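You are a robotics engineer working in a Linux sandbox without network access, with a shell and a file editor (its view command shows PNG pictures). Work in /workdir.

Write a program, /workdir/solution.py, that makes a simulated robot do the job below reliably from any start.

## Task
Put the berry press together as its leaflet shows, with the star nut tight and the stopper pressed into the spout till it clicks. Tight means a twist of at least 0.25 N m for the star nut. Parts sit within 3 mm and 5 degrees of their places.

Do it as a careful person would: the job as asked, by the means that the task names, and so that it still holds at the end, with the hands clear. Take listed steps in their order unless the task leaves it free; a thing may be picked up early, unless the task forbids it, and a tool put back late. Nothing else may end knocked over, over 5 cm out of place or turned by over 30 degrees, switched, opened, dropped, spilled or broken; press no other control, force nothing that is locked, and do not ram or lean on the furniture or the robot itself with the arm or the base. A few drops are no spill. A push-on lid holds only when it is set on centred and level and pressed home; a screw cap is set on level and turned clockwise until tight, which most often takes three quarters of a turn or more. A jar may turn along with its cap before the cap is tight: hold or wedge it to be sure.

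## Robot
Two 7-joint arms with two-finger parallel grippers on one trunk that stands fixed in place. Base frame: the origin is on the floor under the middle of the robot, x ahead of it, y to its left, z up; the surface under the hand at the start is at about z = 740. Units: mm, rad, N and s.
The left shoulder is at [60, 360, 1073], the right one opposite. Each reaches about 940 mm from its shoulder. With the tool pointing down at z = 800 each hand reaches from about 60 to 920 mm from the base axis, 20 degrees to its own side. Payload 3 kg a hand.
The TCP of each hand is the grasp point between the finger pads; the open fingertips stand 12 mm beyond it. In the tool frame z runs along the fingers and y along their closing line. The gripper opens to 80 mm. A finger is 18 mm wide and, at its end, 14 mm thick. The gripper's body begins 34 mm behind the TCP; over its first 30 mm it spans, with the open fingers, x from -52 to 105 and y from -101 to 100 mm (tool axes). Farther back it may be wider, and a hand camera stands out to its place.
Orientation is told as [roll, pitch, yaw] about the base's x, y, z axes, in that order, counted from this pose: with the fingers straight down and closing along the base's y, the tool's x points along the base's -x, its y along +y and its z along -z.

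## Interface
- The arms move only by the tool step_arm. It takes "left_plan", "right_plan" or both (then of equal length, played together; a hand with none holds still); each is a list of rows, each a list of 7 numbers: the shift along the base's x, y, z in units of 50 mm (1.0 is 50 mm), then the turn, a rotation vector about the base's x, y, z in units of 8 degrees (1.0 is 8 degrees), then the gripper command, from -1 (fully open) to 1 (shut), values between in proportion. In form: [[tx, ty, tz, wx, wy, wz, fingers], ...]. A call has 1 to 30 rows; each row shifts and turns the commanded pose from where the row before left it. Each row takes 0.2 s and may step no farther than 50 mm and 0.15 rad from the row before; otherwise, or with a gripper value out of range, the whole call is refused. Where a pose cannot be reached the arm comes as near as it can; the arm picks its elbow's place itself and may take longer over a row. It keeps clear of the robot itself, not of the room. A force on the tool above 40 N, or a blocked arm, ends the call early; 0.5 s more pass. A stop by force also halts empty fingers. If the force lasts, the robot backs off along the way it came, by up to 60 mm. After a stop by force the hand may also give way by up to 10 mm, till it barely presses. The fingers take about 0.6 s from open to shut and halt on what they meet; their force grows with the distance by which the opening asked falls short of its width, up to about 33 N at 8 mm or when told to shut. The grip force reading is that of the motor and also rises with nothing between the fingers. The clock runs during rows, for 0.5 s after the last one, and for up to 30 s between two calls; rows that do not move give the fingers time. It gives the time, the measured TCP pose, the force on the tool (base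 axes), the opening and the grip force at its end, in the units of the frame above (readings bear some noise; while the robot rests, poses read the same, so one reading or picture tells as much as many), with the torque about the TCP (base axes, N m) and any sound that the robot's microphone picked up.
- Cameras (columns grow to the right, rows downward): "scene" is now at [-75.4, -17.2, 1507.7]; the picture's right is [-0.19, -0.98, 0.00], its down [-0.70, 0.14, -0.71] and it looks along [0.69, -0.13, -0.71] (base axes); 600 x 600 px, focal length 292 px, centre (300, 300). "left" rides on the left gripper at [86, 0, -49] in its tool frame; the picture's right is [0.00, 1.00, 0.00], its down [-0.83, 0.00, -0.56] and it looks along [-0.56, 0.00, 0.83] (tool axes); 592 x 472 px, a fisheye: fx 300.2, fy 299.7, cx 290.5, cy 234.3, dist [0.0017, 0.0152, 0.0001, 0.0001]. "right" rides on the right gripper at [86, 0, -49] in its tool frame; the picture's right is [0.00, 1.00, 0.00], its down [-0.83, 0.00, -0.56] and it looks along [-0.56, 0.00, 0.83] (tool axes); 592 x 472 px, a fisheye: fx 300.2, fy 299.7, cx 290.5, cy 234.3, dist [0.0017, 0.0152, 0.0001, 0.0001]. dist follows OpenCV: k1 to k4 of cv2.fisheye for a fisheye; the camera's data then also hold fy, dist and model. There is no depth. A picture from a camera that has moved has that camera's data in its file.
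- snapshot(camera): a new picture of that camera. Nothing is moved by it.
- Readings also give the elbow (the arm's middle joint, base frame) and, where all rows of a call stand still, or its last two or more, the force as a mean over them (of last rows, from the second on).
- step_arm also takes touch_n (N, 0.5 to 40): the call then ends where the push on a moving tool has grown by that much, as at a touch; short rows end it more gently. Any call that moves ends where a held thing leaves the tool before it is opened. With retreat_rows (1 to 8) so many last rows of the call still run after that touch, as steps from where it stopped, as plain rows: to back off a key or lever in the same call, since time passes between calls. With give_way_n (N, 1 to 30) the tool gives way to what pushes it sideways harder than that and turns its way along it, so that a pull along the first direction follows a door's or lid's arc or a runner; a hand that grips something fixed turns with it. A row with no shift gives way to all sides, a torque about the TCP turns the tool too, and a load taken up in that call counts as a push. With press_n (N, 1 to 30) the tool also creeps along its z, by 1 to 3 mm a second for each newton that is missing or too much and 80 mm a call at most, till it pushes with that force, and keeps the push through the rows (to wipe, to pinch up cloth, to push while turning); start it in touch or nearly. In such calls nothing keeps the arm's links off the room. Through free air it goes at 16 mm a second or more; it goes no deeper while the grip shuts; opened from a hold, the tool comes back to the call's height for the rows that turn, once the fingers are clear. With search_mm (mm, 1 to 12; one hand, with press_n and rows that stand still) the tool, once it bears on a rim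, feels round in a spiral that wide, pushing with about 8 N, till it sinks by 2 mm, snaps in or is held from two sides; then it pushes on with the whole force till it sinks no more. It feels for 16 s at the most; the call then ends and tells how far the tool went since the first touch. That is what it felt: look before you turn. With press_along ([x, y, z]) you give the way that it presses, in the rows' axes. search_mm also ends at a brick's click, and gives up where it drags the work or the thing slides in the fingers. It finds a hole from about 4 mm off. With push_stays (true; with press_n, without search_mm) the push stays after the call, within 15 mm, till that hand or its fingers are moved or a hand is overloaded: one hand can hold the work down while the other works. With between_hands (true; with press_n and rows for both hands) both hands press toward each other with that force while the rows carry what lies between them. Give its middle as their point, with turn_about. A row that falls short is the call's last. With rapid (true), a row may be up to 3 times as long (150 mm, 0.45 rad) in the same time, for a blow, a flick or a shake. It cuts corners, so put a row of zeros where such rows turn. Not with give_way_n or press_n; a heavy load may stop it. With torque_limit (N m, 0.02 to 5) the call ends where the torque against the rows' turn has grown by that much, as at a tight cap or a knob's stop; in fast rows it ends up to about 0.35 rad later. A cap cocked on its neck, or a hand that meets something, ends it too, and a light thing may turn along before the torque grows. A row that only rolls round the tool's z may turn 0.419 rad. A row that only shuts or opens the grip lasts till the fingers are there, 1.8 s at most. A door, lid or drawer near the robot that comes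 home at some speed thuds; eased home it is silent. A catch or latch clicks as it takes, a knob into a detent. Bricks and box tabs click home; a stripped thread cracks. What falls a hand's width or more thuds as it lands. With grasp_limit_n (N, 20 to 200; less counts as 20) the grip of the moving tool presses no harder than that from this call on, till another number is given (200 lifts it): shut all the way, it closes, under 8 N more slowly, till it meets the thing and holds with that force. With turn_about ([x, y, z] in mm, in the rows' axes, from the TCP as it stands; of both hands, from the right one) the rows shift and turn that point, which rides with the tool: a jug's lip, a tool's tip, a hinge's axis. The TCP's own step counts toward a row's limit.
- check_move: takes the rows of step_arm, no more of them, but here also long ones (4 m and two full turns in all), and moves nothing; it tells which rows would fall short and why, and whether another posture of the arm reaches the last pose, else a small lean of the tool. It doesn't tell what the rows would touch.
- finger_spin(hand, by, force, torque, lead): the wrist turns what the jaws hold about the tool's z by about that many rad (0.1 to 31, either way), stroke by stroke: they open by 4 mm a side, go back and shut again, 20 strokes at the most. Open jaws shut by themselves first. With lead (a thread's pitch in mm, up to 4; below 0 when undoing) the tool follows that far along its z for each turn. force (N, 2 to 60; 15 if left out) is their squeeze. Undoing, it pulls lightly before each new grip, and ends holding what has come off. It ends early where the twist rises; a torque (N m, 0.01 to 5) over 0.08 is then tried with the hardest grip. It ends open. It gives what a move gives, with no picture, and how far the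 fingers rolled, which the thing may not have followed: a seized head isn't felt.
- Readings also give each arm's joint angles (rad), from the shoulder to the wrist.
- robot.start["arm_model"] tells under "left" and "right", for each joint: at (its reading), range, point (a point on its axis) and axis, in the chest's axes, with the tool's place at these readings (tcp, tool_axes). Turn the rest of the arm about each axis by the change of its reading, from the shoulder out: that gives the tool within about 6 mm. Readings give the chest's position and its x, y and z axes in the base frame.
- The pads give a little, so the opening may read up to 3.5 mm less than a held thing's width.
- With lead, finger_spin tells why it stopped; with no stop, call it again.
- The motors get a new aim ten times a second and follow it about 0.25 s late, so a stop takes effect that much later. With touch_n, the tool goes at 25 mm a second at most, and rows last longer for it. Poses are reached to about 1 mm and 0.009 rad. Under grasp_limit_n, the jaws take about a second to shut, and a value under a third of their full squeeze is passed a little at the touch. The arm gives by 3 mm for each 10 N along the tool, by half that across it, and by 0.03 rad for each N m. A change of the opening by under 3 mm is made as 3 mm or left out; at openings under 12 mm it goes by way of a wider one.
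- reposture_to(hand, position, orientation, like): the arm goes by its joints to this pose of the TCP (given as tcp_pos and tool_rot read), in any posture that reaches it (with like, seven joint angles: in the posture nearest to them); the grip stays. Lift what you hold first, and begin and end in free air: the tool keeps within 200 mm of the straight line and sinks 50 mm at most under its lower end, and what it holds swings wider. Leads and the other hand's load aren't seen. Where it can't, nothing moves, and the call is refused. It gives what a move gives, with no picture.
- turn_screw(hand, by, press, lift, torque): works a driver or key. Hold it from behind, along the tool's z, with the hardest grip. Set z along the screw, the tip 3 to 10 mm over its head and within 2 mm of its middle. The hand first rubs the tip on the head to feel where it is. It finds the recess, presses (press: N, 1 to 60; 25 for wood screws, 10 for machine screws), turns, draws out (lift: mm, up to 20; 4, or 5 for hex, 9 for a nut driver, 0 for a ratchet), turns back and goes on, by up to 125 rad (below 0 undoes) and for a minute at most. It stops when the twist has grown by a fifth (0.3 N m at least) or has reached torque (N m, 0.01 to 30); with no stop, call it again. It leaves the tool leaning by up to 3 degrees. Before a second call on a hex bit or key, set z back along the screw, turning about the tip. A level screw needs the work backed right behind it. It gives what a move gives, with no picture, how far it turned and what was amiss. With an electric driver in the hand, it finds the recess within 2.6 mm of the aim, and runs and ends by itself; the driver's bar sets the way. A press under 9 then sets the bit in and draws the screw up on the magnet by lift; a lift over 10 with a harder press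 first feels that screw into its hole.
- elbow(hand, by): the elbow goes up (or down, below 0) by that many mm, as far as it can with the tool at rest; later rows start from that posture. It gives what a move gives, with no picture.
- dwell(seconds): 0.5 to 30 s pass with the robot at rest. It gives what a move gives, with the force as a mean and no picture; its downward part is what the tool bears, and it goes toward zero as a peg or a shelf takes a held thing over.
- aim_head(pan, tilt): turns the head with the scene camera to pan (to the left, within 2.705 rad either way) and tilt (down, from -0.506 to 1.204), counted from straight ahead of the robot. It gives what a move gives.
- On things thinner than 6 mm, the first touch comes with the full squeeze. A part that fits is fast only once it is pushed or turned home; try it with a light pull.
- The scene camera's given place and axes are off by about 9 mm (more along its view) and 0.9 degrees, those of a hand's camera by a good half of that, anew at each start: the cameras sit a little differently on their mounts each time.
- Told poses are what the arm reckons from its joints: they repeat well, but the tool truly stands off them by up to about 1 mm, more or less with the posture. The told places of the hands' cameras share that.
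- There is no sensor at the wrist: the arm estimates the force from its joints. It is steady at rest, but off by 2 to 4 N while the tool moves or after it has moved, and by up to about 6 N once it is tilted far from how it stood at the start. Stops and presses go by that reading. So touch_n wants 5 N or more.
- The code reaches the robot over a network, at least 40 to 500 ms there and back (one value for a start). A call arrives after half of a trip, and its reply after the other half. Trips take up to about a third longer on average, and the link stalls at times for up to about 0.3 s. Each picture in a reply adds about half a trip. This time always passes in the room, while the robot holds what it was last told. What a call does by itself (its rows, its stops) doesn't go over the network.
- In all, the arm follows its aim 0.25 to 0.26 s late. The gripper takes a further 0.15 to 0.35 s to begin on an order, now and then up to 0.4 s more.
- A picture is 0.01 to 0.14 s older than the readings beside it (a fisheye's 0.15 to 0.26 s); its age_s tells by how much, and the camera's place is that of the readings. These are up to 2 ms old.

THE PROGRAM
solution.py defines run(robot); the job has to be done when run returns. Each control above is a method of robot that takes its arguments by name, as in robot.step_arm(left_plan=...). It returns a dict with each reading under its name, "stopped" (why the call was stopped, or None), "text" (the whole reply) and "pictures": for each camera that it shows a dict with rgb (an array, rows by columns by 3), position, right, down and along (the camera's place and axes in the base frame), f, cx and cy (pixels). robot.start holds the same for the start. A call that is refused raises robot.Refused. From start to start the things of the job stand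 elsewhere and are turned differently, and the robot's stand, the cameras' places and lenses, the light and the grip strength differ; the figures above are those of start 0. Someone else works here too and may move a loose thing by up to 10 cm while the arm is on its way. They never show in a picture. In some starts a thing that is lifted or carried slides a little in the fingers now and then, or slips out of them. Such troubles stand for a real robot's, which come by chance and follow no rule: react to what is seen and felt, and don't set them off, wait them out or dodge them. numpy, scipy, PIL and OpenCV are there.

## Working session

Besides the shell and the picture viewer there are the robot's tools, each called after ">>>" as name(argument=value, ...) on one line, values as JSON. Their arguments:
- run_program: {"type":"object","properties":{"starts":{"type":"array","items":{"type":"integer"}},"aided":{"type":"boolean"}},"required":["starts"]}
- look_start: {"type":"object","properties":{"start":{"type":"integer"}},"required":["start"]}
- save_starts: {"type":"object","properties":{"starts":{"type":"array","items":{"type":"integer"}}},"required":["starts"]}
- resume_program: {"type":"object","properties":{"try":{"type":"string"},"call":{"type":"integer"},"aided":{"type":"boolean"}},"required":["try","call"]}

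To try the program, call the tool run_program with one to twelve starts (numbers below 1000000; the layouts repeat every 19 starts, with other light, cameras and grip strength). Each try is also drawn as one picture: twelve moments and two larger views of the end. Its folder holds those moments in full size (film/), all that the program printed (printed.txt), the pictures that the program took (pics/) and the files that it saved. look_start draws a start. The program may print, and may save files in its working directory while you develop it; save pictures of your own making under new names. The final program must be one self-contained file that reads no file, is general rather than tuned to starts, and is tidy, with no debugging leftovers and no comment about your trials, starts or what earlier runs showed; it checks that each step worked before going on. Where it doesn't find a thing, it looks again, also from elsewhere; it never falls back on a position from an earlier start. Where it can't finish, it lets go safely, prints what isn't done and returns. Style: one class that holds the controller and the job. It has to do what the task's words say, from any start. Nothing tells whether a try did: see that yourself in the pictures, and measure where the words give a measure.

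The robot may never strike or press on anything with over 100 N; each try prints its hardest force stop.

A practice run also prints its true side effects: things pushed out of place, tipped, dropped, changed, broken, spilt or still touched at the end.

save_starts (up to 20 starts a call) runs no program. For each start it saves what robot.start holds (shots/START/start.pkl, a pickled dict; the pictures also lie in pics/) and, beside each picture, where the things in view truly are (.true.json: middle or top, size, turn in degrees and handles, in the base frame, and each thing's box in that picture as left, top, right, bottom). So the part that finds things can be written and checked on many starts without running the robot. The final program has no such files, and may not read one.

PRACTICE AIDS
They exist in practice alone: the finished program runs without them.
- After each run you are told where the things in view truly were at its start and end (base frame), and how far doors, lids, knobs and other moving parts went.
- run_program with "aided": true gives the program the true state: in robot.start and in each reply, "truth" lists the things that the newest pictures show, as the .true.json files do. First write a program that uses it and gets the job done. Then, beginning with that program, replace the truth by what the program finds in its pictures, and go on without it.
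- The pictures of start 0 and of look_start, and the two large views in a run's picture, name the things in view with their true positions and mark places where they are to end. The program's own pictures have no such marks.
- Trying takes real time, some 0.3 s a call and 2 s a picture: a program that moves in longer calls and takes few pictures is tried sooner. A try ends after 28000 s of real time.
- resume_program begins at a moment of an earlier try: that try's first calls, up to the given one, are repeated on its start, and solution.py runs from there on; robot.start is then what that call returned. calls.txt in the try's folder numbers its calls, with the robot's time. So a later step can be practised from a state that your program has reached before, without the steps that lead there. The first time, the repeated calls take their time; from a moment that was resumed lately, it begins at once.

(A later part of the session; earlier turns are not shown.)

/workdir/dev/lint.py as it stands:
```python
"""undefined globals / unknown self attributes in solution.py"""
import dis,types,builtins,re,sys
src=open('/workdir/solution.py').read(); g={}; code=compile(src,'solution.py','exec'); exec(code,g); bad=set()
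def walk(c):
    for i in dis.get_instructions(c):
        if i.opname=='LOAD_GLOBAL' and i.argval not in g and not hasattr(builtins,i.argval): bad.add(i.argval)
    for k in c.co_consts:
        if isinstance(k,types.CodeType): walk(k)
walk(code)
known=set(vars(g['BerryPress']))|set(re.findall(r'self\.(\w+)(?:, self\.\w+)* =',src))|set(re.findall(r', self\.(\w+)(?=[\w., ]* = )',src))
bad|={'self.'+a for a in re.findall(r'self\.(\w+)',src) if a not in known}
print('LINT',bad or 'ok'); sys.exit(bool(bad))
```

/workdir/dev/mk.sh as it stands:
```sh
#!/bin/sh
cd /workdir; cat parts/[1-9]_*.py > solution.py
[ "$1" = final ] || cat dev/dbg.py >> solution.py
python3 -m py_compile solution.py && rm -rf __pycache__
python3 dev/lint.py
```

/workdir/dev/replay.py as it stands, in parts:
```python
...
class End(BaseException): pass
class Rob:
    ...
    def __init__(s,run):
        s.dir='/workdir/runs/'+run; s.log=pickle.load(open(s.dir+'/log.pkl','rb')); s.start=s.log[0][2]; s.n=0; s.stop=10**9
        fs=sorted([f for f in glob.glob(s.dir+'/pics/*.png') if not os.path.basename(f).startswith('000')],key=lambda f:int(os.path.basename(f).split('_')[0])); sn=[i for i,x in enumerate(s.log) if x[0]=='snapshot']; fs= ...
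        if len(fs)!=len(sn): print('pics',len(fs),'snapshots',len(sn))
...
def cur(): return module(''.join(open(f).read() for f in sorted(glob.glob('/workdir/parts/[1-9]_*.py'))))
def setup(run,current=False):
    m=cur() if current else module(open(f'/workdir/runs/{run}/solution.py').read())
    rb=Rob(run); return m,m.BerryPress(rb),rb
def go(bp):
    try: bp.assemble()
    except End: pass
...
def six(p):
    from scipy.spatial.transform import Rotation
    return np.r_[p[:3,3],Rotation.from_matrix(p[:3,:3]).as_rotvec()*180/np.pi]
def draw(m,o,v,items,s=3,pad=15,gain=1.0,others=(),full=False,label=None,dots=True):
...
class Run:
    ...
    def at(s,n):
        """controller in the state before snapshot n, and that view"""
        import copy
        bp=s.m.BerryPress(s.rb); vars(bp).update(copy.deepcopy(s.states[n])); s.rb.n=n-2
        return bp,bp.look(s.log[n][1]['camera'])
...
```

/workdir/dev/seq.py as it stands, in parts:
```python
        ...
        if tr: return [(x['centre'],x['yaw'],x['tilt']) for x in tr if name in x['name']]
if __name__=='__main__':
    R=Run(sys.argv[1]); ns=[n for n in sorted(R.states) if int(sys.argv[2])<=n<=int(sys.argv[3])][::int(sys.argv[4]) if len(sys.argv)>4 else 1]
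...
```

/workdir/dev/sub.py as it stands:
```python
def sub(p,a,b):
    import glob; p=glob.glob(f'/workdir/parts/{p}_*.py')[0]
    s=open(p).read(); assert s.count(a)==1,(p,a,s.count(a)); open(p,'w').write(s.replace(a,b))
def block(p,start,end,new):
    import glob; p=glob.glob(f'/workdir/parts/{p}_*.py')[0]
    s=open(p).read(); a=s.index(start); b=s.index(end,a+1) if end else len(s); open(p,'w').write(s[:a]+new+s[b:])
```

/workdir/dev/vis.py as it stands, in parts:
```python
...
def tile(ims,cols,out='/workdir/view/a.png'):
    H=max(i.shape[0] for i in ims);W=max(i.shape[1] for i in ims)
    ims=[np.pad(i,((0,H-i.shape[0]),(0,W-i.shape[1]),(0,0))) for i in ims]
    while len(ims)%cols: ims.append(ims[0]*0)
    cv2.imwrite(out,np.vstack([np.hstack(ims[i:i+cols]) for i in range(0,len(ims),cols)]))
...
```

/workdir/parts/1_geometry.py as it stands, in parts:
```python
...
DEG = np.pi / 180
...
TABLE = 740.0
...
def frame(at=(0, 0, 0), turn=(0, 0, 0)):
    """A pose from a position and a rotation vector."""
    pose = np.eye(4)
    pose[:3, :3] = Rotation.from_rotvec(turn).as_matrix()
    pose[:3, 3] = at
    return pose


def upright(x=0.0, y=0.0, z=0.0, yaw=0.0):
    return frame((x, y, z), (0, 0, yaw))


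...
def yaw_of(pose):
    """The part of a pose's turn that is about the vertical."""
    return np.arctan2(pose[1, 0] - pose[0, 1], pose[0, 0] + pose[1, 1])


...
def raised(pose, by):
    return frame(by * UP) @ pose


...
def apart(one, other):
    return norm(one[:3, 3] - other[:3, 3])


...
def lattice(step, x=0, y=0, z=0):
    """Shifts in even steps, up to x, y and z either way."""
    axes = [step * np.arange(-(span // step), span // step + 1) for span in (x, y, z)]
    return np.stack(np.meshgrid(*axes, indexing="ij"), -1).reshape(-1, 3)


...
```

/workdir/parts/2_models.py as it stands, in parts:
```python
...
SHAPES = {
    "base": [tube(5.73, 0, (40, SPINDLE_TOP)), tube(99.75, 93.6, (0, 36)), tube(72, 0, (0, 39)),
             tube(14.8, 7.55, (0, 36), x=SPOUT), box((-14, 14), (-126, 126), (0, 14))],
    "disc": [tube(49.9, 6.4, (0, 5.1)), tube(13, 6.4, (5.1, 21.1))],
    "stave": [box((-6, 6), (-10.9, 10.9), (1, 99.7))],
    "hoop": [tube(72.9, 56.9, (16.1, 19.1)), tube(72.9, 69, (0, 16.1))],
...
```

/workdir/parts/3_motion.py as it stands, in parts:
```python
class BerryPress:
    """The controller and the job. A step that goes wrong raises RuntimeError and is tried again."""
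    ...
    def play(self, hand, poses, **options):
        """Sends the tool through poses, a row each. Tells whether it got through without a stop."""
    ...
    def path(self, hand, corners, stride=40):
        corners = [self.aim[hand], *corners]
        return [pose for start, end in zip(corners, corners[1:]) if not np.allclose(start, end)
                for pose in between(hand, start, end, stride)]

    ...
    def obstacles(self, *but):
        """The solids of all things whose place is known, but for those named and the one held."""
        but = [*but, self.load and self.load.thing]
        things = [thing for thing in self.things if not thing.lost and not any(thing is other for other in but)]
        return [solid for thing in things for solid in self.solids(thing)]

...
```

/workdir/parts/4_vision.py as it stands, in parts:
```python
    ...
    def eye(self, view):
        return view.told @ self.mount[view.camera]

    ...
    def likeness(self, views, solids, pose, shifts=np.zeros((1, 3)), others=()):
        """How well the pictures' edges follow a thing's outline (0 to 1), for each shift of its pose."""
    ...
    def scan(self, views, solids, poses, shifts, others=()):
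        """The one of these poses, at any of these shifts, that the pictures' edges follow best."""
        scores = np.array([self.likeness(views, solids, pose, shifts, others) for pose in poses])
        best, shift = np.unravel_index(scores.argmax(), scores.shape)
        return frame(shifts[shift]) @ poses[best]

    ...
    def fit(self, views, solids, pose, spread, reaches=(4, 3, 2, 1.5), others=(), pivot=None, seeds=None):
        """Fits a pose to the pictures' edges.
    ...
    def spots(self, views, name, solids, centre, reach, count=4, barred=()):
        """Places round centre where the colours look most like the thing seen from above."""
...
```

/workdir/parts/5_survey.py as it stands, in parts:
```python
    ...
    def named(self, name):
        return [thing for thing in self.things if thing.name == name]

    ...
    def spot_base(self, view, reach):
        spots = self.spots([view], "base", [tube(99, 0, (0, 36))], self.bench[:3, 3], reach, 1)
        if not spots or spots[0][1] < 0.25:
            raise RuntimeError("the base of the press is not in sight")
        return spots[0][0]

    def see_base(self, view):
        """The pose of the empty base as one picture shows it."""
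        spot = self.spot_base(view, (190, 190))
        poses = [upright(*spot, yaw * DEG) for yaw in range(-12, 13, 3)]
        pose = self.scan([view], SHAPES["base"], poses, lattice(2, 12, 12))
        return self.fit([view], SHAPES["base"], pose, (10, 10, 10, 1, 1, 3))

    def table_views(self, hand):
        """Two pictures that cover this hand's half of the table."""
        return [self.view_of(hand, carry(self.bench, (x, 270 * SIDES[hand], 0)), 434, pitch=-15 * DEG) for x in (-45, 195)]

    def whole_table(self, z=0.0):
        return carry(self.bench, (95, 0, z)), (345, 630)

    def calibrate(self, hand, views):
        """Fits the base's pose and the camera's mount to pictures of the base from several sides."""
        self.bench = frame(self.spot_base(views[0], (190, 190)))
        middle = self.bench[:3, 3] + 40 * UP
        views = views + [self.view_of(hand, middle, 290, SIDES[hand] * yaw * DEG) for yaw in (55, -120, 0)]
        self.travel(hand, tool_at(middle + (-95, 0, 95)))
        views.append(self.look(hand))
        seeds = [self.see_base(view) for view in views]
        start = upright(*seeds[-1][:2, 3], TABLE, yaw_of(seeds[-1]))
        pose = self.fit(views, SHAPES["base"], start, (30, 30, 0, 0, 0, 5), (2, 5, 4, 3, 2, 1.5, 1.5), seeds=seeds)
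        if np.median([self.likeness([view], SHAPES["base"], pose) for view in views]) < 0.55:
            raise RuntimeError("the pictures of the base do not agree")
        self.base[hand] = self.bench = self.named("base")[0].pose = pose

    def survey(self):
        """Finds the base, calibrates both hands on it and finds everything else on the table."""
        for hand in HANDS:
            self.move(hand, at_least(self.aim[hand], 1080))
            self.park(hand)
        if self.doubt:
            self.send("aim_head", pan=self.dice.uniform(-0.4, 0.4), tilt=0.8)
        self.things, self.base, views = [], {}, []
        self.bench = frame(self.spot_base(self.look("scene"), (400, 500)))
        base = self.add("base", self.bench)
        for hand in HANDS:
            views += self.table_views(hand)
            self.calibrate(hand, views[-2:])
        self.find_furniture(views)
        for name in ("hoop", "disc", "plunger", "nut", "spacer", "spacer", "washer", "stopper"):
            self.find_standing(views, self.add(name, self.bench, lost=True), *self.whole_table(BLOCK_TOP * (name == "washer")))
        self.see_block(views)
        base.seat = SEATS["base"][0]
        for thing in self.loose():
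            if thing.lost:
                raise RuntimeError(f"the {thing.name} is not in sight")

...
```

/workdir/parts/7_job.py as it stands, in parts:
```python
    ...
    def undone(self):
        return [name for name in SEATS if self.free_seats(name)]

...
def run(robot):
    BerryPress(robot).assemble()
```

```bash
cd /workdir/dev && python3 - <<'E'
from replay import *
R=Run('033_start20'); m=R.m
ns=[n for n in sorted(R.states) if 26<n<=45]; print(ns)
ims=[]
for n in ns:
    bp,v=R.at(n); st=R.states[30]
    bp.bench=R.states[36]['bench'] if 36 in R.states else bp.bench
    try: p=bp.see_base(v); print(n,six(p),bp.likeness([v],m.SHAPES['base'],p), bp.bench[:3,3])
    except Exception as e: print(n,e); p=bp.bench
    ims.append(draw(m,bp,v,[(m.SHAPES['base'],p)],s=300,full=True,label=n))
ns=[n for n in sorted(R.states) if 46<n<=90]; print(ns)
for n in ns[1:3]:
    bp,v=R.at(n); ims.append(draw(m,bp,v,[(m.SHAPES['stopper'],m.upright(777,401,740))],s=450,full=True,label=n))
tile(ims,4)
E
```

```text
[30, 33, 36, 39, 42, 45]
30 [613.27 138.61 748.46   0.2   -0.16   0.01] [0.75] [601.98 127.2  740.  ]
33 [613.41 138.9  746.87   0.22  -0.     0.11] [0.81] [601.98 127.2  740.  ]
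36 [606.47 156.35 741.33   0.59   1.01   9.29] [0.21] [601.98 127.2  740.  ]
39 [617.88 130.81 738.63  -0.51  -0.36 -12.52] [0.23] [601.98 127.2  740.  ]
42 [597.35 137.83 738.07  -0.04   1.07 -12.33] [0.21] [601.98 127.2  740.  ]
45 [594.93 138.76 737.29   1.01  -1.97   2.31] [0.14] [601.98 127.2  740.  ]
[52, 56, 59, 62, 65, 68, 71, 75, 78, 81, 84, 87, 90]
```

View /workdir/view/a.png

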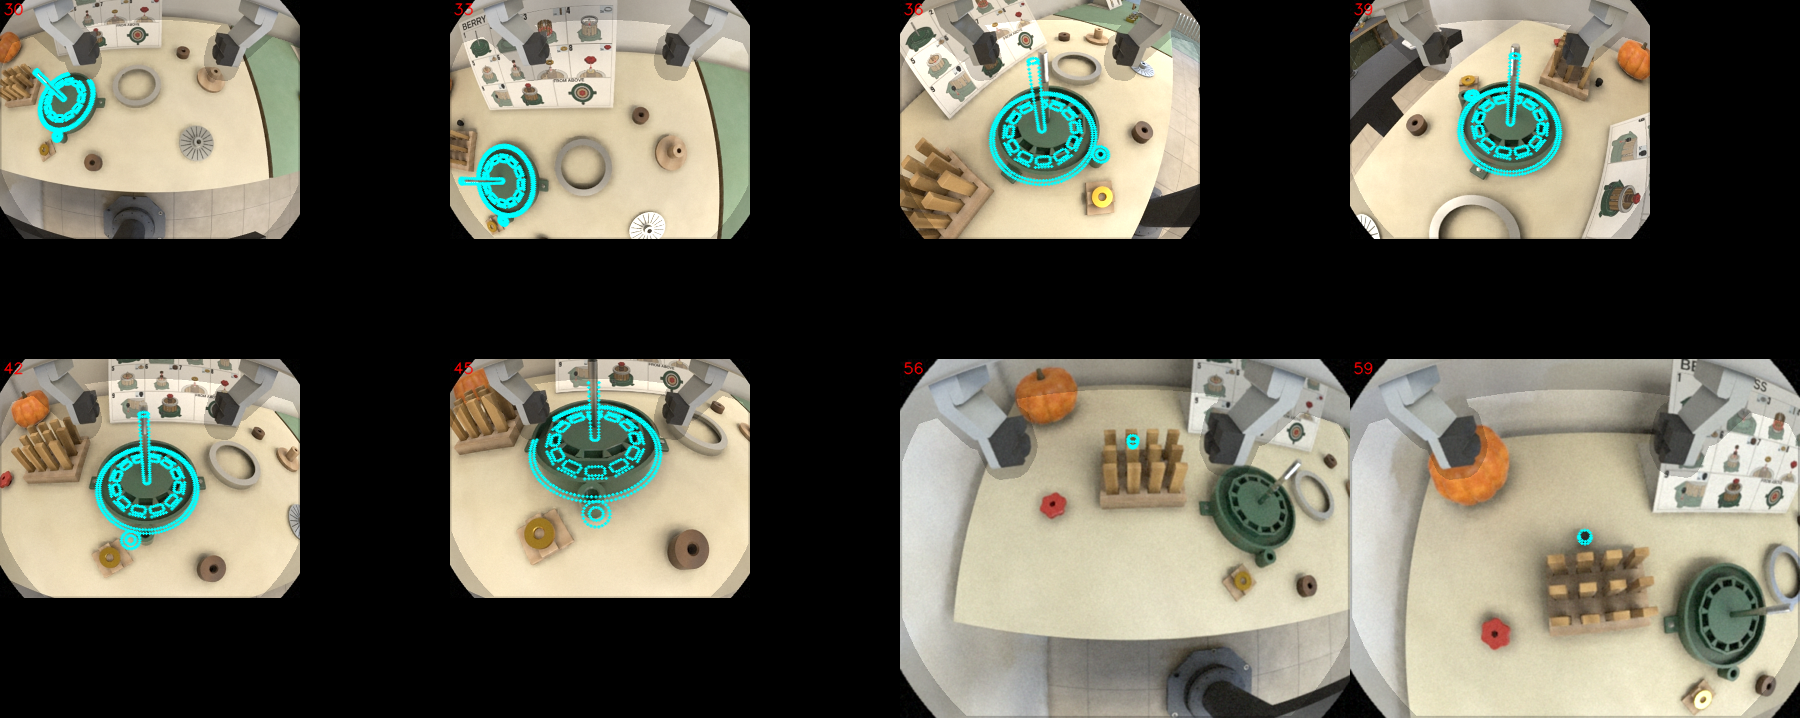

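```bash
cd /workdir/dev && python3 - <<'E'
from replay import *
R=Run('033_start20'); m=R.m
for n in (36,39,42,45):
    bp,v=R.at(n); bp.bench=R.states[36]['bench']
    spot=bp.spot_base(v,(190,190)); t=time.time()
    poses=[m.upright(*spot,yaw*m.DEG) for yaw in range(-12,13,3)]
    p=bp.scan([v],m.SHAPES['base'],poses,m.lattice(2,28,28)); p=bp.fit([v],m.SHAPES['base'],p,(10,10,10,1,1,3))
    print(n,spot,six(p),bp.likeness([v],m.SHAPES['base'],p),round(time.time()-t,2))
ns=[56,59,75,78]
views=[R.at(n)[1] for n in ns]; bp=R.at(93 if 93 in R.states else min(k for k in R.states if k>90))[0]
th=bp.named('stopper')[0]
print(bp.spots(views,'stopper',m.SHAPES['stopper'],*bp.whole_table(),10,bp.obstacles(th)))
E
```

```text
36 [615.98 159.2  740.  ] [608.77 138.74 747.34  -0.19  -0.24  -0.08] [0.84] 0.46
39 [627.98 135.2  740.  ] [608.91 148.67 743.02  -0.99  -0.04   1.62] [0.52] 0.44
42 [591.98 126.2  740.  ] [617.28 138.9  743.61  -0.03   0.89  -1.9 ] [0.48] 0.45
45 [579.98 132.2  740.  ] [607.31 138.23 738.17   0.25  -0.39 -14.02] [0.19] 0.41
[(array([ 808.92, -360.81,  740.  ]), np.float64(0.46968589947723294)), (array([ 868.92, -468.81,  740.  ]), np.float64(0.46038480230258905)), (array([775.92, 401.19, 740.  ]), np.float64(0.3815377938142639)), (array([ 832.92, -369.81,  740.  ]), np.float64(0.3806427532164105)), (array([ 919.92, -450.81,  740.  ]), np.float64(0.3624879327729442)), (array([ 997.92, -357.81,  740.  ]), np.float64(0.32702364349772706)), (array([ 874.92, -390.81,  740.  ]), np.float64(0.31773762220265767)), (array([ 898.92, -402.81,  740.  ]), np.float64(0.310990335336936)), (array([1048.92, -423.81,  740.  ]), np.float64(0.30147175984003993)), (array([ 901.92, -456.81,  740.  ]), np.float64(0.29472099722170286))]
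```

```bash
cd /workdir/dev && python3 - <<'E'
from sub import *
block(5,"    def see_base(self, view):","    def table_views",'''    def see_base(self, views, poses):
        """The pose of the empty base as a camera sees it that is not yet calibrated, sought round these poses."""
        pose = self.scan(views, SHAPES["base"], poses, lattice(2, 30, 30))
        return self.fit(views, SHAPES["base"], pose, (10, 10, 10, 1, 1, 3))

''')
sub(5,'''        self.bench = frame(self.spot_base(views[0], (190, 190)))
        middle =''','''        spot = self.spot_base(views[0], (190, 190))
        rough = self.see_base(views, [upright(*spot, yaw * DEG) for yaw in range(-12, 13, 2)])
        self.bench = upright(*rough[:2, 3], TABLE, yaw_of(rough))
        middle =''')
sub(5,'''        seeds = [self.see_base(view) for view in views]
        start = upright(*seeds[-1][:2, 3], TABLE, yaw_of(seeds[-1]))
        pose = self.fit(views, SHAPES["base"], start,''','''        seeds = [self.see_base([view], [raised(self.bench, z) for z in range(-12, 13, 4)]) for view in views]
        pose = self.fit(views, SHAPES["base"], self.bench,''')
sub(5,'''        self.things, self.base, views = [], {}, []
''','''        self.things, self.base, views = [], {}, []
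        self.mount = {camera: np.eye(4) for camera in self.mount}
''')
E
sh mk.sh
cat > w18.py <<'E'
"""calibration offline on recorded surveys"""
from replay import *
import glob
from multiprocessing import Pool
def one(run):
    R=Run(run); m=R.m; out=[]
    starts=[t for t in R.trace if t[1]=='>calibrate'][:2]
    for t in starts:
        hand=t[2][0]; ks=sorted(R.states); i=ks.index(t[0]); ns=ks[i-1:i+5]
        views=[R.at(n)[1] for n in ns]; bp=R.at(ns[1])[0]; it=iter(views[2:])
        bp.view_of=lambda *a,**k: next(it); bp.look=lambda *a: next(it); bp.travel=lambda *a: None
        got=[]; sb=bp.see_base
        def see(v,p): r=sb(v,p); got.append(bp.likeness(v,m.SHAPES['base'],r)[0]); return r
        bp.see_base=see
        try: bp.calibrate(hand,views[:2])
        except RuntimeError as e: out.append(f'{hand[0]} FAIL'); continue
        old=R.states[max(ks)]['base'][hand]
        out.append('%s d%.2f seeds %.2f final %.2f'%(hand[0],m.apart(old,bp.bench),min(got),min(bp.likeness([v],m.SHAPES['base'],bp.bench)[0] for v in views)))
    return run[:12]+' '+' | '.join(out)
if __name__=='__main__':
    runs=[d.split('/')[-1] for p in sys.argv[1:] for d in sorted(glob.glob('/workdir/runs/'+p+'*'))]
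    for s in Pool(2).map(one,runs): print(s)
E
OMP_NUM_THREADS=1 python3 w18.py 033 031 032 026
```

```text
LINT ok
033_start20 l d0.15 seeds 0.76 final 0.76 | r d0.14 seeds 0.75 final 0.75
033_start21 l d0.00 seeds 0.75 final 0.75 | r d0.00 seeds 0.75 final 0.75
033_start22 l d0.00 seeds 0.78 final 0.78 | r d0.00 seeds 0.76 final 0.76
033_start23 l d0.00 seeds 0.76 final 0.75 | r d0.00 seeds 0.73 final 0.73
033_start25 l d0.00 seeds 0.76 final 0.75 | r d0.00 seeds 0.72 final 0.75
033_start26 l d0.00 seeds 0.81 final 0.81 | r d0.00 seeds 0.74 final 0.74
033_start27 l d0.00 seeds 0.77 final 0.77 | r d0.00 seeds 0.72 final 0.73
033_start28 l d0.00 seeds 0.77 final 0.77 | r d0.00 seeds 0.76 final 0.76
033_start29 l d0.00 seeds 0.75 final 0.75 | r d0.00 seeds 0.76 final 0.75
033_start38 l d0.00 seeds 0.71 final 0.71 | r d0.00 seeds 0.73 final 0.73
031_start19 l d0.00 seeds 0.77 final 0.76 | r d0.00 seeds 0.74 final 0.74
031_start24 l d0.00 seeds 0.76 final 0.76 | r d0.00 seeds 0.73 final 0.73
031_start30 l d0.00 seeds 0.72 final 0.72 | r d0.00 seeds 0.69 final 0.68
031_start31 l d0.00 seeds 0.64 final 0.76 | r d0.00 seeds 0.70 final 0.70
031_start32 l d0.00 seeds 0.79 final 0.79 | r d0.00 seeds 0.73 final 0.73
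031_start33 l d0.00 seeds 0.78 final 0.78 | r d0.00 seeds 0.74 final 0.73
031_start34 l d0.00 seeds 0.77 final 0.77 | r d0.00 seeds 0.63 final 0.70
031_start35 l d0.00 seeds 0.78 final 0.77 | r d0.00 seeds 0.69 final 0.69
031_start36 l d0.00 seeds 0.75 final 0.74 | r d0.00 seeds 0.70 final 0.70
031_start37 l d0.00 seeds 0.77 final 0.77 | r d0.00 seeds 0.69 final 0.69
032_start1 l d0.00 seeds 0.79 final 0.78 | r d0.00 seeds 0.76 final 0.76
032_start11 l d0.00 seeds 0.78 final 0.78 | r d0.00 seeds 0.74 final 0.73
032_start14 l d0.00 seeds 0.70 final 0.70 | r d0.00 seeds 0.72 final 0.72
032_start17 l d0.00 seeds 0.77 final 0.76 | r d0.00 seeds 0.70 final 0.70
032_start3 l d0.00 seeds 0.79 final 0.78 | r d0.00 seeds 0.73 final 0.73
032_start5 l d0.00 seeds 0.77 final 0.76 | r d0.00 seeds 0.74 final 0.74
032_start7 l d0.00 seeds 0.77 final 0.77 | r d0.00 seeds 0.76 final 0.75
032_start9 l d0.00 seeds 0.79 final 0.78 | r d0.00 seeds 0.68 final 0.70
026_start1 l d0.00 seeds 0.78 final 0.77 | r d0.00 seeds 0.75 final 0.75
026_start10 l d0.00 seeds 0.73 final 0.79 | r d0.00 seeds 0.78 final 0.78
026_start11 l d0.00 seeds 0.78 final 0.78 | r d0.00 seeds 0.74 final 0.74
026_start2 l d0.00 seeds 0.75 final 0.75 | r d0.00 seeds 0.69 final 0.69
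026_start3 l d0.00 seeds 0.77 final 0.77 | r d0.00 seeds 0.73 final 0.73
026_start4 l d0.00 seeds 0.75 final 0.75 | r d0.00 seeds 0.75 final 0.75
026_start6 l d0.00 seeds 0.69 final 0.78 | r d0.00 seeds 0.74 final 0.74
026_start7 l d0.00 seeds 0.77 final 0.77 | r d0.00 seeds 0.75 final 0.75
026_start8 l d0.00 seeds 0.73 final 0.73 | r d0.00 seeds 0.74 final 0.73
026_start9 l d0.00 seeds 0.78 final 0.78 | r d0.00 seeds 0.68 final 0.70
```

```bash
cd /workdir/dev; timeout 500 python3 - <<'E'
from replay import *
for run in ('031_start33',):
    m,bp,rb=setup(run,current=True); go(bp); print(run,rb.n,len(rb.log),bp.undone())
E
```

```text
DIVERGED at 16 dwell vs step_arm
031_start33 16 553 ['base', 'disc', 'stave', 'hoop', 'plunger', 'spacer', 'washer', 'nut', 'stopper']
```

```bash
cd /workdir/dev && cat > smoke.py <<'E'
"""tolerant replay of a recorded run with the current code: catches crashes"""
from replay import *
class Loose(Rob):
    def __getattr__(s,name):
        def call(**kw):
            if name=='check_move':
                if s.n+1<len(s.log) and s.log[s.n+1][0]=='check_move': s.n+=1; return s.log[s.n][2]
                return {'text':'ok'}
            k=s.n+1
            if name in('dwell','snapshot'):
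                while k<len(s.log) and s.log[k][0]!=name: k+=1
            else:
                while k<len(s.log) and s.log[k][0]=='check_move': k+=1
            if k>=len(s.log): raise End()
            if s.log[k][0]!=name: return dict(s.last,stopped=None,text='')
            s.n=k; r=s.log[k][2]
            if name=='snapshot':
                c=list(r['pictures'])[0]; p=dict(r['pictures'][c]); p['rgb']=cv2.imread(s.pic[k])[:,:,::-1].copy(); return dict(r,pictures={kw['camera']:p})
            s.last=r; return r
        return call
m=cur(); rb=Loose(sys.argv[1]); rb.last=rb.start; bp=m.BerryPress(rb)
if len(sys.argv)>2: m.TRIES=int(sys.argv[2])
move=m.BerryPress.move
m.BerryPress.move=lambda s,hand,*c,stride=40: s.play(hand,s.path(hand,c,stride)+[c[-1]])
go(bp); print(rb.n,len(rb.log),bp.undone())
E
timeout 550 python3 smoke.py 031_start33 4
```

```text
The press is put together.
548 553 []
```

>>> run_program(starts=[39,40,41,42,44,45,46,47,48,49])

```text
start 39: the program ran to its end; ended at 1008 s after 532 calls; force stops 0; side effects: none; picture: runs/034_start39/film.png
truly, at the start (base frame, mm): oak stave middle [633.0, 443.0, 796.0], turned -88.0 degrees; oak stave middle [634.0, 403.0, 796.0], turned -88.0 degrees; oak stave middle [636.0, 363.0, 796.0], turned -88.0 degrees; oak stave middle [638.0, 323.0, 796.0], turned -88.0 degrees; oak stave middle [675.0, 444.0, 796.0], turned -88.0 degrees; oak stave middle [676.0, 404.0, 796.0], turned -88.0 degrees; oak stave middle [678.0, 364.0, 796.0], turned -88.0 degrees; oak stave middle [680.0, 324.0, 796.0], turned -88.0 degrees; oak stave middle [717.0, 446.0, 796.0], turned -88.0 degrees; oak stave middle [718.0, 406.0, 796.0], turned -88.0 degrees; oak stave middle [720.0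, 366.0, 796.0], turned -88.0 degrees; oak stave middle [722.0, 326.0, 796.0], turned -88.0 degrees; drain disc middle [490.0, -250.0, 750.0], turned 38.0 degrees; beech plunger middle [699.0, -322.0, 766.0], turned -19.0 degrees; basket hoop middle [666.0, -80.0, 749.0], turned -85.0 degrees; walnut spacer middle [432.0, 29.0, 751.0], turned -150.0 degrees
truly, at the end (base frame, mm): oak stave middle [662.0, 170.0, 812.0], turned 120.0 degrees; oak stave middle [558.0, 170.0, 812.0], turned -120.0 degrees; oak stave middle [640.0, 88.0, 812.0], turned -150.0 degrees; oak stave middle [580.0, 88.0, 812.0], turned -30.0 degrees; oak stave middle [610.0, 200.0, 812.0], turned 180.0 degrees; oak stave middle [670.0, 140.0, 812.0], turned 90.0 degrees; oak stave middle [550.0, 140.0, 812.0], turned -90.0 degrees; oak stave middle [610.0, 80.0, 812.0], turned 180.0 degrees; oak stave middle [640.0, 192.0, 812.0], turned 150.0 degrees; oak stave middle [580.0, 192.0, 812.0], turned -150.0 degrees; oak stave middle [661.0, 110.0, 812.0], turned 60.0 degrees; oak stave middle [558.0, 110.0, 812.0], turned -60.0 degrees; drain disc middle [610.0, 140.0, 790.0], turned 65.0 degrees; beech plunger middle [610.0, 140.0, 827.0], turned 12.0 degrees; basket hoop middle [610.0, 139.0, 856.0], turned -86.0 degrees; walnut spacer middle [610.0, 140.0, 864.0], turned -121.0 degrees
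The press is put together.

start 40: the program ran to its end; ended at 1175 s after 568 calls; force stops 0; side effects: none; picture: runs/034_start40/film.png
truly, at the start (base frame, mm): oak stave middle [496.0, 408.0, 796.0], turned -78.0 degrees; oak stave middle [504.0, 369.0, 796.0], turned -78.0 degrees; oak stave middle [512.0, 330.0, 796.0], turned -78.0 degrees; oak stave middle [521.0, 291.0, 796.0], turned -78.0 degrees; oak stave middle [537.0, 417.0, 796.0], turned -78.0 degrees; oak stave middle [545.0, 378.0, 796.0], turned -78.0 degrees; oak stave middle [554.0, 339.0, 796.0], turned -78.0 degrees; oak stave middle [562.0, 299.0, 796.0], turned -78.0 degrees; oak stave middle [578.0, 426.0, 796.0], turned -78.0 degrees; oak stave middle [586.0, 386.0, 796.0], turned -78.0 degrees; oak stave middle [595.0, 347.0, 796.0], turned -78.0 degrees; oak stave middle [603.0, 308.0, 796.0], turned -78.0 degrees; drain disc middle [597.0, -101.0, 750.0], turned -104.0 degrees; beech plunger middle [366.0, -174.0, 766.0], turned -50.0 degrees; basket hoop middle [547.0, -284.0, 749.0], turned -178.0 degrees; walnut spacer middle [627.0, 0.0, 751.0], turned -87.0 degrees
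truly, at the end (base frame, mm): oak stave middle [480.0, 142.0, 812.0], turned -150.0 degrees; oak stave middle [570.0, 90.0, 812.0], turned 90.0 degrees; oak stave middle [458.0, 60.0, 812.0], turned -60.0 degrees; oak stave middle [510.0, 30.0, 812.0], turned 180.0 degrees; oak stave middle [540.0, 142.0, 812.0], turned 150.0 degrees; oak stave middle [458.0, 120.0, 812.0], turned -120.0 degrees; oak stave middle [562.0, 60.0, 812.0], turned 60.0 degrees; oak stave middle [480.0, 38.0, 812.0], turned -30.0 degrees; oak stave middle [562.0, 120.0, 812.0], turned 120.0 degrees; oak stave middle [450.0, 90.0, 812.0], turned -91.0 degrees; oak stave middle [540.0, 38.0, 812.0], turned -150.0 degrees; drain disc middle [510.0, 90.0, 790.0], turned -76.0 degrees; beech plunger middle [510.0, 89.0, 827.0], turned -34.0 degrees; basket hoop middle [509.0, 90.0, 856.0], turned -179.0 degrees; walnut spacer middle [511.0, 90.0, 864.0], turned -147.0 degrees; walnut spacer middle [509.0, 90.0, 886.0], turned -35.0 degrees
Trouble: the fingers missed the stave.
The press is put together.

start 41: the program ran to its end; ended at 1154 s after 580 calls; force stops 0; side effects: none; picture: runs/034_start41/film.png
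truly, at the start (base frame, mm): oak stave middle [531.0, 445.0, 796.0], turned -117.0 degrees; oak stave middle [513.0, 410.0, 796.0], turned -117.0 degrees; oak stave middle [494.0, 374.0, 796.0], turned -117.0 degrees; oak stave middle [476.0, 339.0, 796.0], turned -117.0 degrees; oak stave middle [568.0, 426.0, 796.0], turned -117.0 degrees; oak stave middle [550.0, 391.0, 796.0], turned -117.0 degrees; oak stave middle [532.0, 355.0, 796.0], turned -117.0 degrees; oak stave middle [513.0, 320.0, 796.0], turned -117.0 degrees; oak stave middle [606.0, 407.0, 796.0], turned -117.0 degrees; oak stave middle [587.0, 371.0, 796.0], turned -117.0 degrees; oak stave middle [569.0, 336.0, 796.0], turned -117.0 degrees; oak stave middle [550.0, 300.0, 796.0], turned -117.0 degrees; drain disc middle [348.0, 23.0, 750.0], turned 140.0 degrees; beech plunger middle [401.0, -227.0, 766.0], turned 121.0 degrees; basket hoop middle [607.0, -113.0, 749.0], turned -73.0 degrees; walnut spacer middle [679.0, 135.0, 751.0], turned 88.0 degrees
truly, at the end (base frame, mm): oak stave middle [562.0, 170.0, 812.0], turned 120.0 degrees; oak stave middle [450.0, 140.0, 812.0], turned -90.0 degrees; oak stave middle [539.0, 88.0, 812.0], turned -150.0 degrees; oak stave middle [540.0, 192.0, 812.0], turned 150.0 degrees; oak stave middle [458.0, 170.0, 812.0], turned -120.0 degrees; oak stave middle [562.0, 110.0, 812.0], turned 61.0 degrees; oak stave middle [480.0, 88.0, 812.0], turned -30.0 degrees; oak stave middle [480.0, 192.0, 812.0], turned 30.0 degrees; oak stave middle [570.0, 140.0, 812.0], turned 89.0 degrees; oak stave middle [458.0, 110.0, 812.0], turned -60.0 degrees; oak stave middle [510.0, 80.0, 812.0], turned -180.0 degrees; drain disc middle [510.0, 140.0, 790.0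], turned 140.0 degrees; beech plunger middle [510.0, 139.0, 827.0], turned 150.0 degrees; basket hoop middle [510.0, 139.0, 856.0], turned -74.0 degrees; walnut spacer middle [510.0, 141.0, 864.0], turned 103.0 degrees; walnut spacer middle [510.0, 141.0, 886.0], turned -108.0 degrees
Trouble: the stave slipped out of the fingers.
The press is put together.

start 42: the program ran to its end; ended at 992 s after 530 calls; force stops 0; side effects: none; picture: runs/034_start42/film.png
truly, at the start (base frame, mm): oak stave middle [648.0, 280.0, 796.0], turned -112.0 degrees; oak stave middle [633.0, 243.0, 796.0], turned -112.0 degrees; oak stave middle [618.0, 206.0, 796.0], turned -112.0 degrees; oak stave middle [603.0, 169.0, 796.0], turned -112.0 degrees; oak stave middle [687.0, 264.0, 796.0], turned -112.0 degrees; oak stave middle [672.0, 227.0, 796.0], turned -112.0 degrees; oak stave middle [657.0, 190.0, 796.0], turned -112.0 degrees; oak stave middle [642.0, 153.0, 796.0], turned -112.0 degrees; oak stave middle [726.0, 248.0, 796.0], turned -112.0 degrees; oak stave middle [711.0, 211.0, 796.0], turned -112.0 degrees; oak stave middle [696.0, 174.0, 796.0], turned -112.0 degrees; oak stave middle [681.0, 137.0, 796.0], turned -112.0 degrees; drain disc middle [416.0, -103.0, 750.0], turned -163.0 degrees; beech plunger middle [470.0, -312.0, 766.0], turned 137.0 degrees; basket hoop middle [670.0, -243.0, 749.0], turned -5.0 degrees; walnut spacer middle [567.0, -469.0, 751.0], turned -27.0 degrees
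truly, at the end (base frame, mm): oak stave middle [620.0, -10.0, 812.0], turned 90.0 degrees; oak stave middle [500.0, -10.0, 812.0], turned -90.0 degrees; oak stave middle [560.0, -70.0, 812.0], turned 180.0 degrees; oak stave middle [612.0, 20.0, 812.0], turned 120.0 degrees; oak stave middle [508.0, 20.0, 812.0], turned -120.0 degrees; oak stave middle [590.0, -62.0, 812.0], turned 30.0 degrees; oak stave middle [530.0, -62.0, 812.0], turned -30.0 degrees; oak stave middle [590.0, 41.0, 812.0], turned 150.0 degrees; oak stave middle [530.0, 42.0, 812.0], turned -150.0 degrees; oak stave middle [612.0, -40.0, 812.0], turned 59.0 degrees; oak stave middle [508.0, -40.0, 812.0], turned -60.0 degrees; drain disc middle [560.0, -10.0, 790.0], turned -175.0 degrees; beech plunger middle [560.0, -11.0, 827.0], turned 151.0 degrees; basket hoop middle [560.0, -11.0, 856.0], turned 24.0 degrees; walnut spacer middle [560.0, -10.0, 886.0], turned 17.0 degrees; walnut spacer middle [560.0, -10.0, 864.0], turned 93.0 degrees
The press is put together.

start 44: the program ran to its end; ended at 1012 s after 536 calls; force stops 0; side effects: none; picture: runs/034_start44/film.png
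truly, at the start (base frame, mm): oak stave middle [486.0, 379.0, 796.0], turned -95.0 degrees; oak stave middle [483.0, 339.0, 796.0], turned -95.0 degrees; oak stave middle [479.0, 299.0, 796.0], turned -95.0 degrees; oak stave middle [475.0, 259.0, 796.0], turned -95.0 degrees; oak stave middle [528.0, 375.0, 796.0], turned -95.0 degrees; oak stave middle [524.0, 335.0, 796.0], turned -95.0 degrees; oak stave middle [521.0, 295.0, 796.0], turned -95.0 degrees; oak stave middle [517.0, 256.0, 796.0], turned -95.0 degrees; oak stave middle [570.0, 371.0, 796.0], turned -95.0 degrees; oak stave middle [566.0, 331.0, 796.0], turned -95.0 degrees; oak stave middle [563.0, 292.0, 796.0], turned -95.0 degrees; oak stave middle [559.0, 252.0, 796.0], turned -95.0 degrees; drain disc middle [321.0, -72.0, 750.0], turned -101.0 degrees; beech plunger middle [384.0, -226.0, 766.0], turned 167.0 degrees; basket hoop middle [599.0, -186.0, 749.0], turned -21.0 degrees; walnut spacer middle [747.0, -347.0, 751.0], turned 39.0 degrees
truly, at the end (base frame, mm): oak stave middle [510.0, 100.0, 812.0], turned -179.0 degrees; oak stave middle [562.0, 70.0, 812.0], turned 120.0 degrees; oak stave middle [450.0, 40.0, 812.0], turned -91.0 degrees; oak stave middle [540.0, -12.0, 812.0], turned 30.0 degrees; oak stave middle [480.0, 92.0, 812.0], turned -150.0 degrees; oak stave middle [570.0, 40.0, 812.0], turned 90.0 degrees; oak stave middle [458.0, 10.0, 812.0], turned -60.0 degrees; oak stave middle [510.0, -20.0, 812.0], turned 180.0 degrees; oak stave middle [540.0, 92.0, 812.0], turned 150.0 degrees; oak stave middle [458.0, 70.0, 812.0], turned -120.0 degrees; oak stave middle [562.0, 10.0, 812.0], turned 60.0 degrees; oak stave middle [480.0, -12.0, 812.0], turned -30.0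 degrees; drain disc middle [509.0, 40.0, 790.0], turned -72.0 degrees; beech plunger middle [511.0, 40.0, 827.0], turned -163.0 degrees; basket hoop middle [509.0, 40.0, 856.0], turned 22.0 degrees; walnut spacer middle [510.0, 39.0, 864.0], turned 54.0 degrees
The press is put together.

start 45: the program ran to its end; ended at 1396 s after 819 calls; force stops 0; side effects: none; picture: runs/034_start45/film.png
truly, at the start (base frame, mm): oak stave middle [520.0, 289.0, 796.0], turned -70.0 degrees; oak stave middle [534.0, 251.0, 796.0], turned -70.0 degrees; oak stave middle [547.0, 214.0, 796.0], turned -70.0 degrees; oak stave middle [561.0, 176.0, 796.0], turned -70.0 degrees; oak stave middle [560.0, 303.0, 796.0], turned -70.0 degrees; oak stave middle [573.0, 266.0, 796.0], turned -70.0 degrees; oak stave middle [587.0, 228.0, 796.0], turned -70.0 degrees; oak stave middle [601.0, 190.0, 796.0], turned -70.0 degrees; oak stave middle [599.0, 318.0, 796.0], turned -70.0 degrees; oak stave middle [613.0, 280.0, 796.0], turned -70.0 degrees; oak stave middle [626.0, 242.0, 796.0], turned -70.0 degrees; oak stave middle [640.0, 205.0, 796.0], turned -70.0 degrees; drain disc middle [341.0, -138.0, 750.0], turned 135.0 degrees; beech plunger middle [356.0, -298.0, 766.0], turned 119.0 degrees; basket hoop middle [566.0, -147.0, 749.0], turned -82.0 degrees; walnut spacer middle [599.0, -395.0, 751.0], turned -95.0 degrees
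truly, at the end (base frame, mm): oak stave middle [430.0, 92.0, 812.0], turned -150.0 degrees; oak stave middle [400.0, 40.0, 812.0], turned -89.0 degrees; oak stave middle [408.0, 10.0, 812.0], turned -60.0 degrees; oak stave middle [430.0, -12.0, 812.0], turned -30.0 degrees; oak stave middle [460.0, 100.0, 812.0], turned 180.0 degrees; oak stave middle [512.0, 10.0, 812.0], turned 60.0 degrees; oak stave middle [490.0, -12.0, 812.0], turned 30.0 degrees; oak stave middle [460.0, -20.0, 812.0], turned 180.0 degrees; oak stave middle [490.0, 92.0, 812.0], turned 150.0 degrees; oak stave middle [512.0, 70.0, 812.0], turned 120.0 degrees; oak stave middle [520.0, 40.0, 812.0], turned 90.0 degrees; oak stave middle [408.0, 70.0, 812.0], turned -120.0 degrees; drain disc middle [459.0, 40.0, 790.0], turned 135.0 degrees; beech plunger middle [460.0, 40.0, 827.0], turned 90.0 degrees; basket hoop middle [460.0, 39.0, 856.0], turned -23.0 degrees; walnut spacer middle [460.0, 40.0, 886.0], turned -50.0 degrees
Trouble: the plunger slipped out of the fingers.
Trouble: the plunger is not where it was.
Trouble: the spacer slipped out of the fingers.
Trouble: the spacer slipped out of the fingers.
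Trouble: the stopper slipped out of the fingers.
Trouble: the stopper is not in the spout.
The press is put together.

start 46: the program ran to its end; ended at 1075 s after 614 calls; force stops 0; side effects: none; picture: runs/034_start46/film.png
truly, at the start (base frame, mm): oak stave middle [528.0, 390.0, 796.0], turned -87.0 degrees; oak stave middle [530.0, 350.0, 796.0], turned -87.0 degrees; oak stave middle [532.0, 310.0, 796.0], turned -87.0 degrees; oak stave middle [535.0, 270.0, 796.0], turned -87.0 degrees; oak stave middle [569.0, 393.0, 796.0], turned -87.0 degrees; oak stave middle [572.0, 353.0, 796.0], turned -87.0 degrees; oak stave middle [574.0, 313.0, 796.0], turned -87.0 degrees; oak stave middle [577.0, 273.0, 796.0], turned -87.0 degrees; oak stave middle [611.0, 395.0, 796.0], turned -87.0 degrees; oak stave middle [614.0, 355.0, 796.0], turned -87.0 degrees; oak stave middle [616.0, 315.0, 796.0], turned -87.0 degrees; oak stave middle [619.0, 275.0, 796.0], turned -87.0 degrees; drain disc middle [382.0, -182.0, 750.0], turned -133.0 degrees; beech plunger middle [397.0, -415.0, 766.0], turned -10.0 degrees; basket hoop middle [562.0, -218.0, 749.0], turned -74.0 degrees; walnut spacer middle [641.0, -374.0, 751.0], turned 14.0 degrees
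truly, at the end (base frame, mm): oak stave middle [480.0, 92.0, 812.0], turned -150.0 degrees; oak stave middle [570.0, 40.0, 812.0], turned 90.0 degrees; oak stave middle [458.0, 10.0, 812.0], turned -60.0 degrees; oak stave middle [510.0, -20.0, 812.0], turned 180.0 degrees; oak stave middle [540.0, 92.0, 812.0], turned 150.0 degrees; oak stave middle [458.0, 70.0, 812.0], turned -120.0 degrees; oak stave middle [562.0, 10.0, 812.0], turned 60.0 degrees; oak stave middle [480.0, -12.0, 812.0], turned -30.0 degrees; oak stave middle [562.0, 71.0, 812.0], turned 120.0 degrees; oak stave middle [450.0, 40.0, 812.0], turned -90.0 degrees; oak stave middle [540.0, -12.0, 812.0], turned 30.0 degrees; drain disc middle [510.0, 40.0, 790.0], turned -119.0 degrees; beech plunger middle [510.0, 41.0, 827.0], turned 50.0 degrees; basket hoop middle [509.0, 40.0, 856.0], turned -60.0 degrees; walnut spacer middle [510.0, 40.0, 864.0], turned 60.0 degrees; walnut spacer middle [511.0, 40.0, 886.0], turned 0.0 degrees
Trouble: the stave slipped out of the fingers.
The press is put together.

start 47: the program ran to its end; ended at 1008 s after 585 calls; force stops 0; side effects: none; picture: runs/034_start47/film.png
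truly, at the start (base frame, mm): oak stave middle [517.0, 314.0, 796.0], turned -92.0 degrees; oak stave middle [516.0, 274.0, 796.0], turned -92.0 degrees; oak stave middle [514.0, 234.0, 796.0], turned -92.0 degrees; oak stave middle [513.0, 194.0, 796.0], turned -92.0 degrees; oak stave middle [559.0, 312.0, 796.0], turned -92.0 degrees; oak stave middle [558.0, 272.0, 796.0], turned -92.0 degrees; oak stave middle [556.0, 232.0, 796.0], turned -92.0 degrees; oak stave middle [555.0, 192.0, 796.0], turned -92.0 degrees; oak stave middle [601.0, 311.0, 796.0], turned -92.0 degrees; oak stave middle [600.0, 271.0, 796.0], turned -92.0 degrees; oak stave middle [598.0, 231.0, 796.0], turned -92.0 degrees; oak stave middle [597.0, 191.0, 796.0], turned -92.0 degrees; drain disc middle [398.0, -163.0, 750.0], turned 117.0 degrees; beech plunger middle [644.0, -429.0, 766.0], turned -170.0 degrees; basket hoop middle [680.0, -234.0, 749.0], turned 10.0 degrees; walnut spacer middle [863.0, -317.0, 751.0], turned 29.0 degrees
truly, at the end (base frame, mm): oak stave middle [508.0, 20.0, 812.0], turned -120.0 degrees; oak stave middle [620.0, -10.0, 812.0], turned 90.0 degrees; oak stave middle [530.0, -62.0, 812.0], turned -30.0 degrees; oak stave middle [590.0, 42.0, 812.0], turned 150.0 degrees; oak stave middle [500.0, -10.0, 812.0], turned -90.0 degrees; oak stave middle [612.0, -41.0, 812.0], turned 60.0 degrees; oak stave middle [559.0, -70.0, 812.0], turned -180.0 degrees; oak stave middle [530.0, 42.0, 812.0], turned -150.0 degrees; oak stave middle [612.0, 20.0, 812.0], turned 120.0 degrees; oak stave middle [508.0, -40.0, 812.0], turned -60.0 degrees; oak stave middle [590.0, -62.0, 812.0], turned 30.0 degrees; drain disc middle [560.0, -11.0, 790.0], turned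 117.0 degrees; beech plunger middle [561.0, -10.0, 827.0], turned -127.0 degrees; basket hoop middle [559.0, -10.0, 856.0], turned 70.0 degrees; walnut spacer middle [559.0, -10.0, 886.0], turned 14.0 degrees; walnut spacer middle [561.0, -10.0, 864.0], turned -16.0 degrees
The press is put together.

start 48: the program ran to its end; ended at 1067 s after 585 calls; force stops 1, the hardest at 53 N; side effects: none; picture: runs/034_start48/film.png
truly, at the start (base frame, mm): oak stave middle [490.0, 459.0, 796.0], turned -65.0 degrees; oak stave middle [506.0, 423.0, 796.0], turned -65.0 degrees; oak stave middle [523.0, 387.0, 796.0], turned -65.0 degrees; oak stave middle [540.0, 350.0, 796.0], turned -65.0 degrees; oak stave middle [528.0, 477.0, 796.0], turned -65.0 degrees; oak stave middle [545.0, 440.0, 796.0], turned -65.0 degrees; oak stave middle [561.0, 404.0, 796.0], turned -65.0 degrees; oak stave middle [578.0, 368.0, 796.0], turned -65.0 degrees; oak stave middle [566.0, 494.0, 796.0], turned -65.0 degrees; oak stave middle [583.0, 458.0, 796.0], turned -65.0 degrees; oak stave middle [599.0, 422.0, 796.0], turned -65.0 degrees; oak stave middle [616.0, 385.0, 796.0], turned -65.0 degrees; drain disc middle [316.0, 12.0, 750.0], turned 139.0 degrees; beech plunger middle [378.0, -130.0, 766.0], turned -89.0 degrees; basket hoop middle [549.0, -50.0, 749.0], turned 79.0 degrees; walnut spacer middle [581.0, -279.0, 751.0], turned -50.0 degrees
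truly, at the end (base frame, mm): oak stave middle [430.0, 192.0, 812.0], turned -150.0 degrees; oak stave middle [400.0, 140.0, 812.0], turned -89.0 degrees; oak stave middle [460.0, 80.0, 812.0], turned -180.0 degrees; oak stave middle [430.0, 88.0, 812.0], turned -30.0 degrees; oak stave middle [408.0, 170.0, 812.0], turned -120.0 degrees; oak stave middle [490.0, 88.0, 812.0], turned -150.0 degrees; oak stave middle [408.0, 110.0, 812.0], turned -60.0 degrees; oak stave middle [490.0, 192.0, 812.0], turned 150.0 degrees; oak stave middle [512.0, 170.0, 812.0], turned 120.0 degrees; oak stave middle [520.0, 140.0, 812.0], turned 91.0 degrees; oak stave middle [512.0, 110.0, 812.0], turned 59.0 degrees; drain disc middle [459.0, 140.0, 790.0], turned 139.0 degrees; beech plunger middle [460.0, 140.0, 827.0], turned -89.0 degrees; basket hoop middle [461.0, 139.0, 856.0], turned 122.0 degrees; walnut spacer middle [460.0, 140.0, 886.0], turned -21.0 degrees; walnut spacer middle [460.0, 139.0, 864.0], turned 75.0 degrees
The press is put together.

start 49: the program ran to its end; ended at 1000 s after 561 calls; force stops 0; side effects: none; picture: runs/034_start49/film.png
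truly, at the start (base frame, mm): oak stave middle [535.0, 240.0, 796.0], turned -100.0 degrees; oak stave middle [528.0, 200.0, 796.0], turned -100.0 degrees; oak stave middle [521.0, 161.0, 796.0], turned -100.0 degrees; oak stave middle [514.0, 122.0, 796.0], turned -100.0 degrees; oak stave middle [577.0, 232.0, 796.0], turned -100.0 degrees; oak stave middle [569.0, 193.0, 796.0], turned -100.0 degrees; oak stave middle [562.0, 154.0, 796.0], turned -100.0 degrees; oak stave middle [555.0, 114.0, 796.0], turned -100.0 degrees; oak stave middle [618.0, 225.0, 796.0], turned -100.0 degrees; oak stave middle [611.0, 185.0, 796.0], turned -100.0 degrees; oak stave middle [604.0, 146.0, 796.0], turned -100.0 degrees; oak stave middle [596.0, 107.0, 796.0], turned -100.0 degrees; drain disc middle [456.0, -267.0, 750.0], turned -155.0 degrees; beech plunger middle [421.0, -440.0, 766.0], turned -125.0 degrees; basket hoop middle [633.0, -348.0, 749.0], turned -97.0 degrees; walnut spacer middle [776.0, -386.0, 751.0], turned -161.0 degrees
truly, at the end (base frame, mm): oak stave middle [612.0, -80.0, 812.0], turned 120.0 degrees; oak stave middle [500.0, -110.0, 812.0], turned -90.0 degrees; oak stave middle [590.0, -162.0, 812.0], turned 30.0 degrees; oak stave middle [590.0, -58.0, 812.0], turned 150.0 degrees; oak stave middle [509.0, -81.0, 812.0], turned -121.0 degrees; oak stave middle [612.0, -140.0, 812.0], turned 60.0 degrees; oak stave middle [530.0, -162.0, 812.0], turned -30.0 degrees; oak stave middle [530.0, -58.0, 812.0], turned -150.0 degrees; oak stave middle [620.0, -110.0, 812.0], turned 90.0 degrees; oak stave middle [508.0, -140.0, 812.0], turned -60.0 degrees; oak stave middle [560.0, -170.0, 812.0], turned 180.0 degrees; drain disc middle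 [560.0, -110.0, 790.0], turned -138.0 degrees; beech plunger middle [560.0, -110.0, 827.0], turned -45.0 degrees; basket hoop middle [561.0, -111.0, 856.0], turned -68.0 degrees; walnut spacer middle [560.0, -111.0, 886.0], turned -146.0 degrees; walnut spacer middle [560.0, -109.0, 864.0], turned 172.0 degrees
The press is put together.
```

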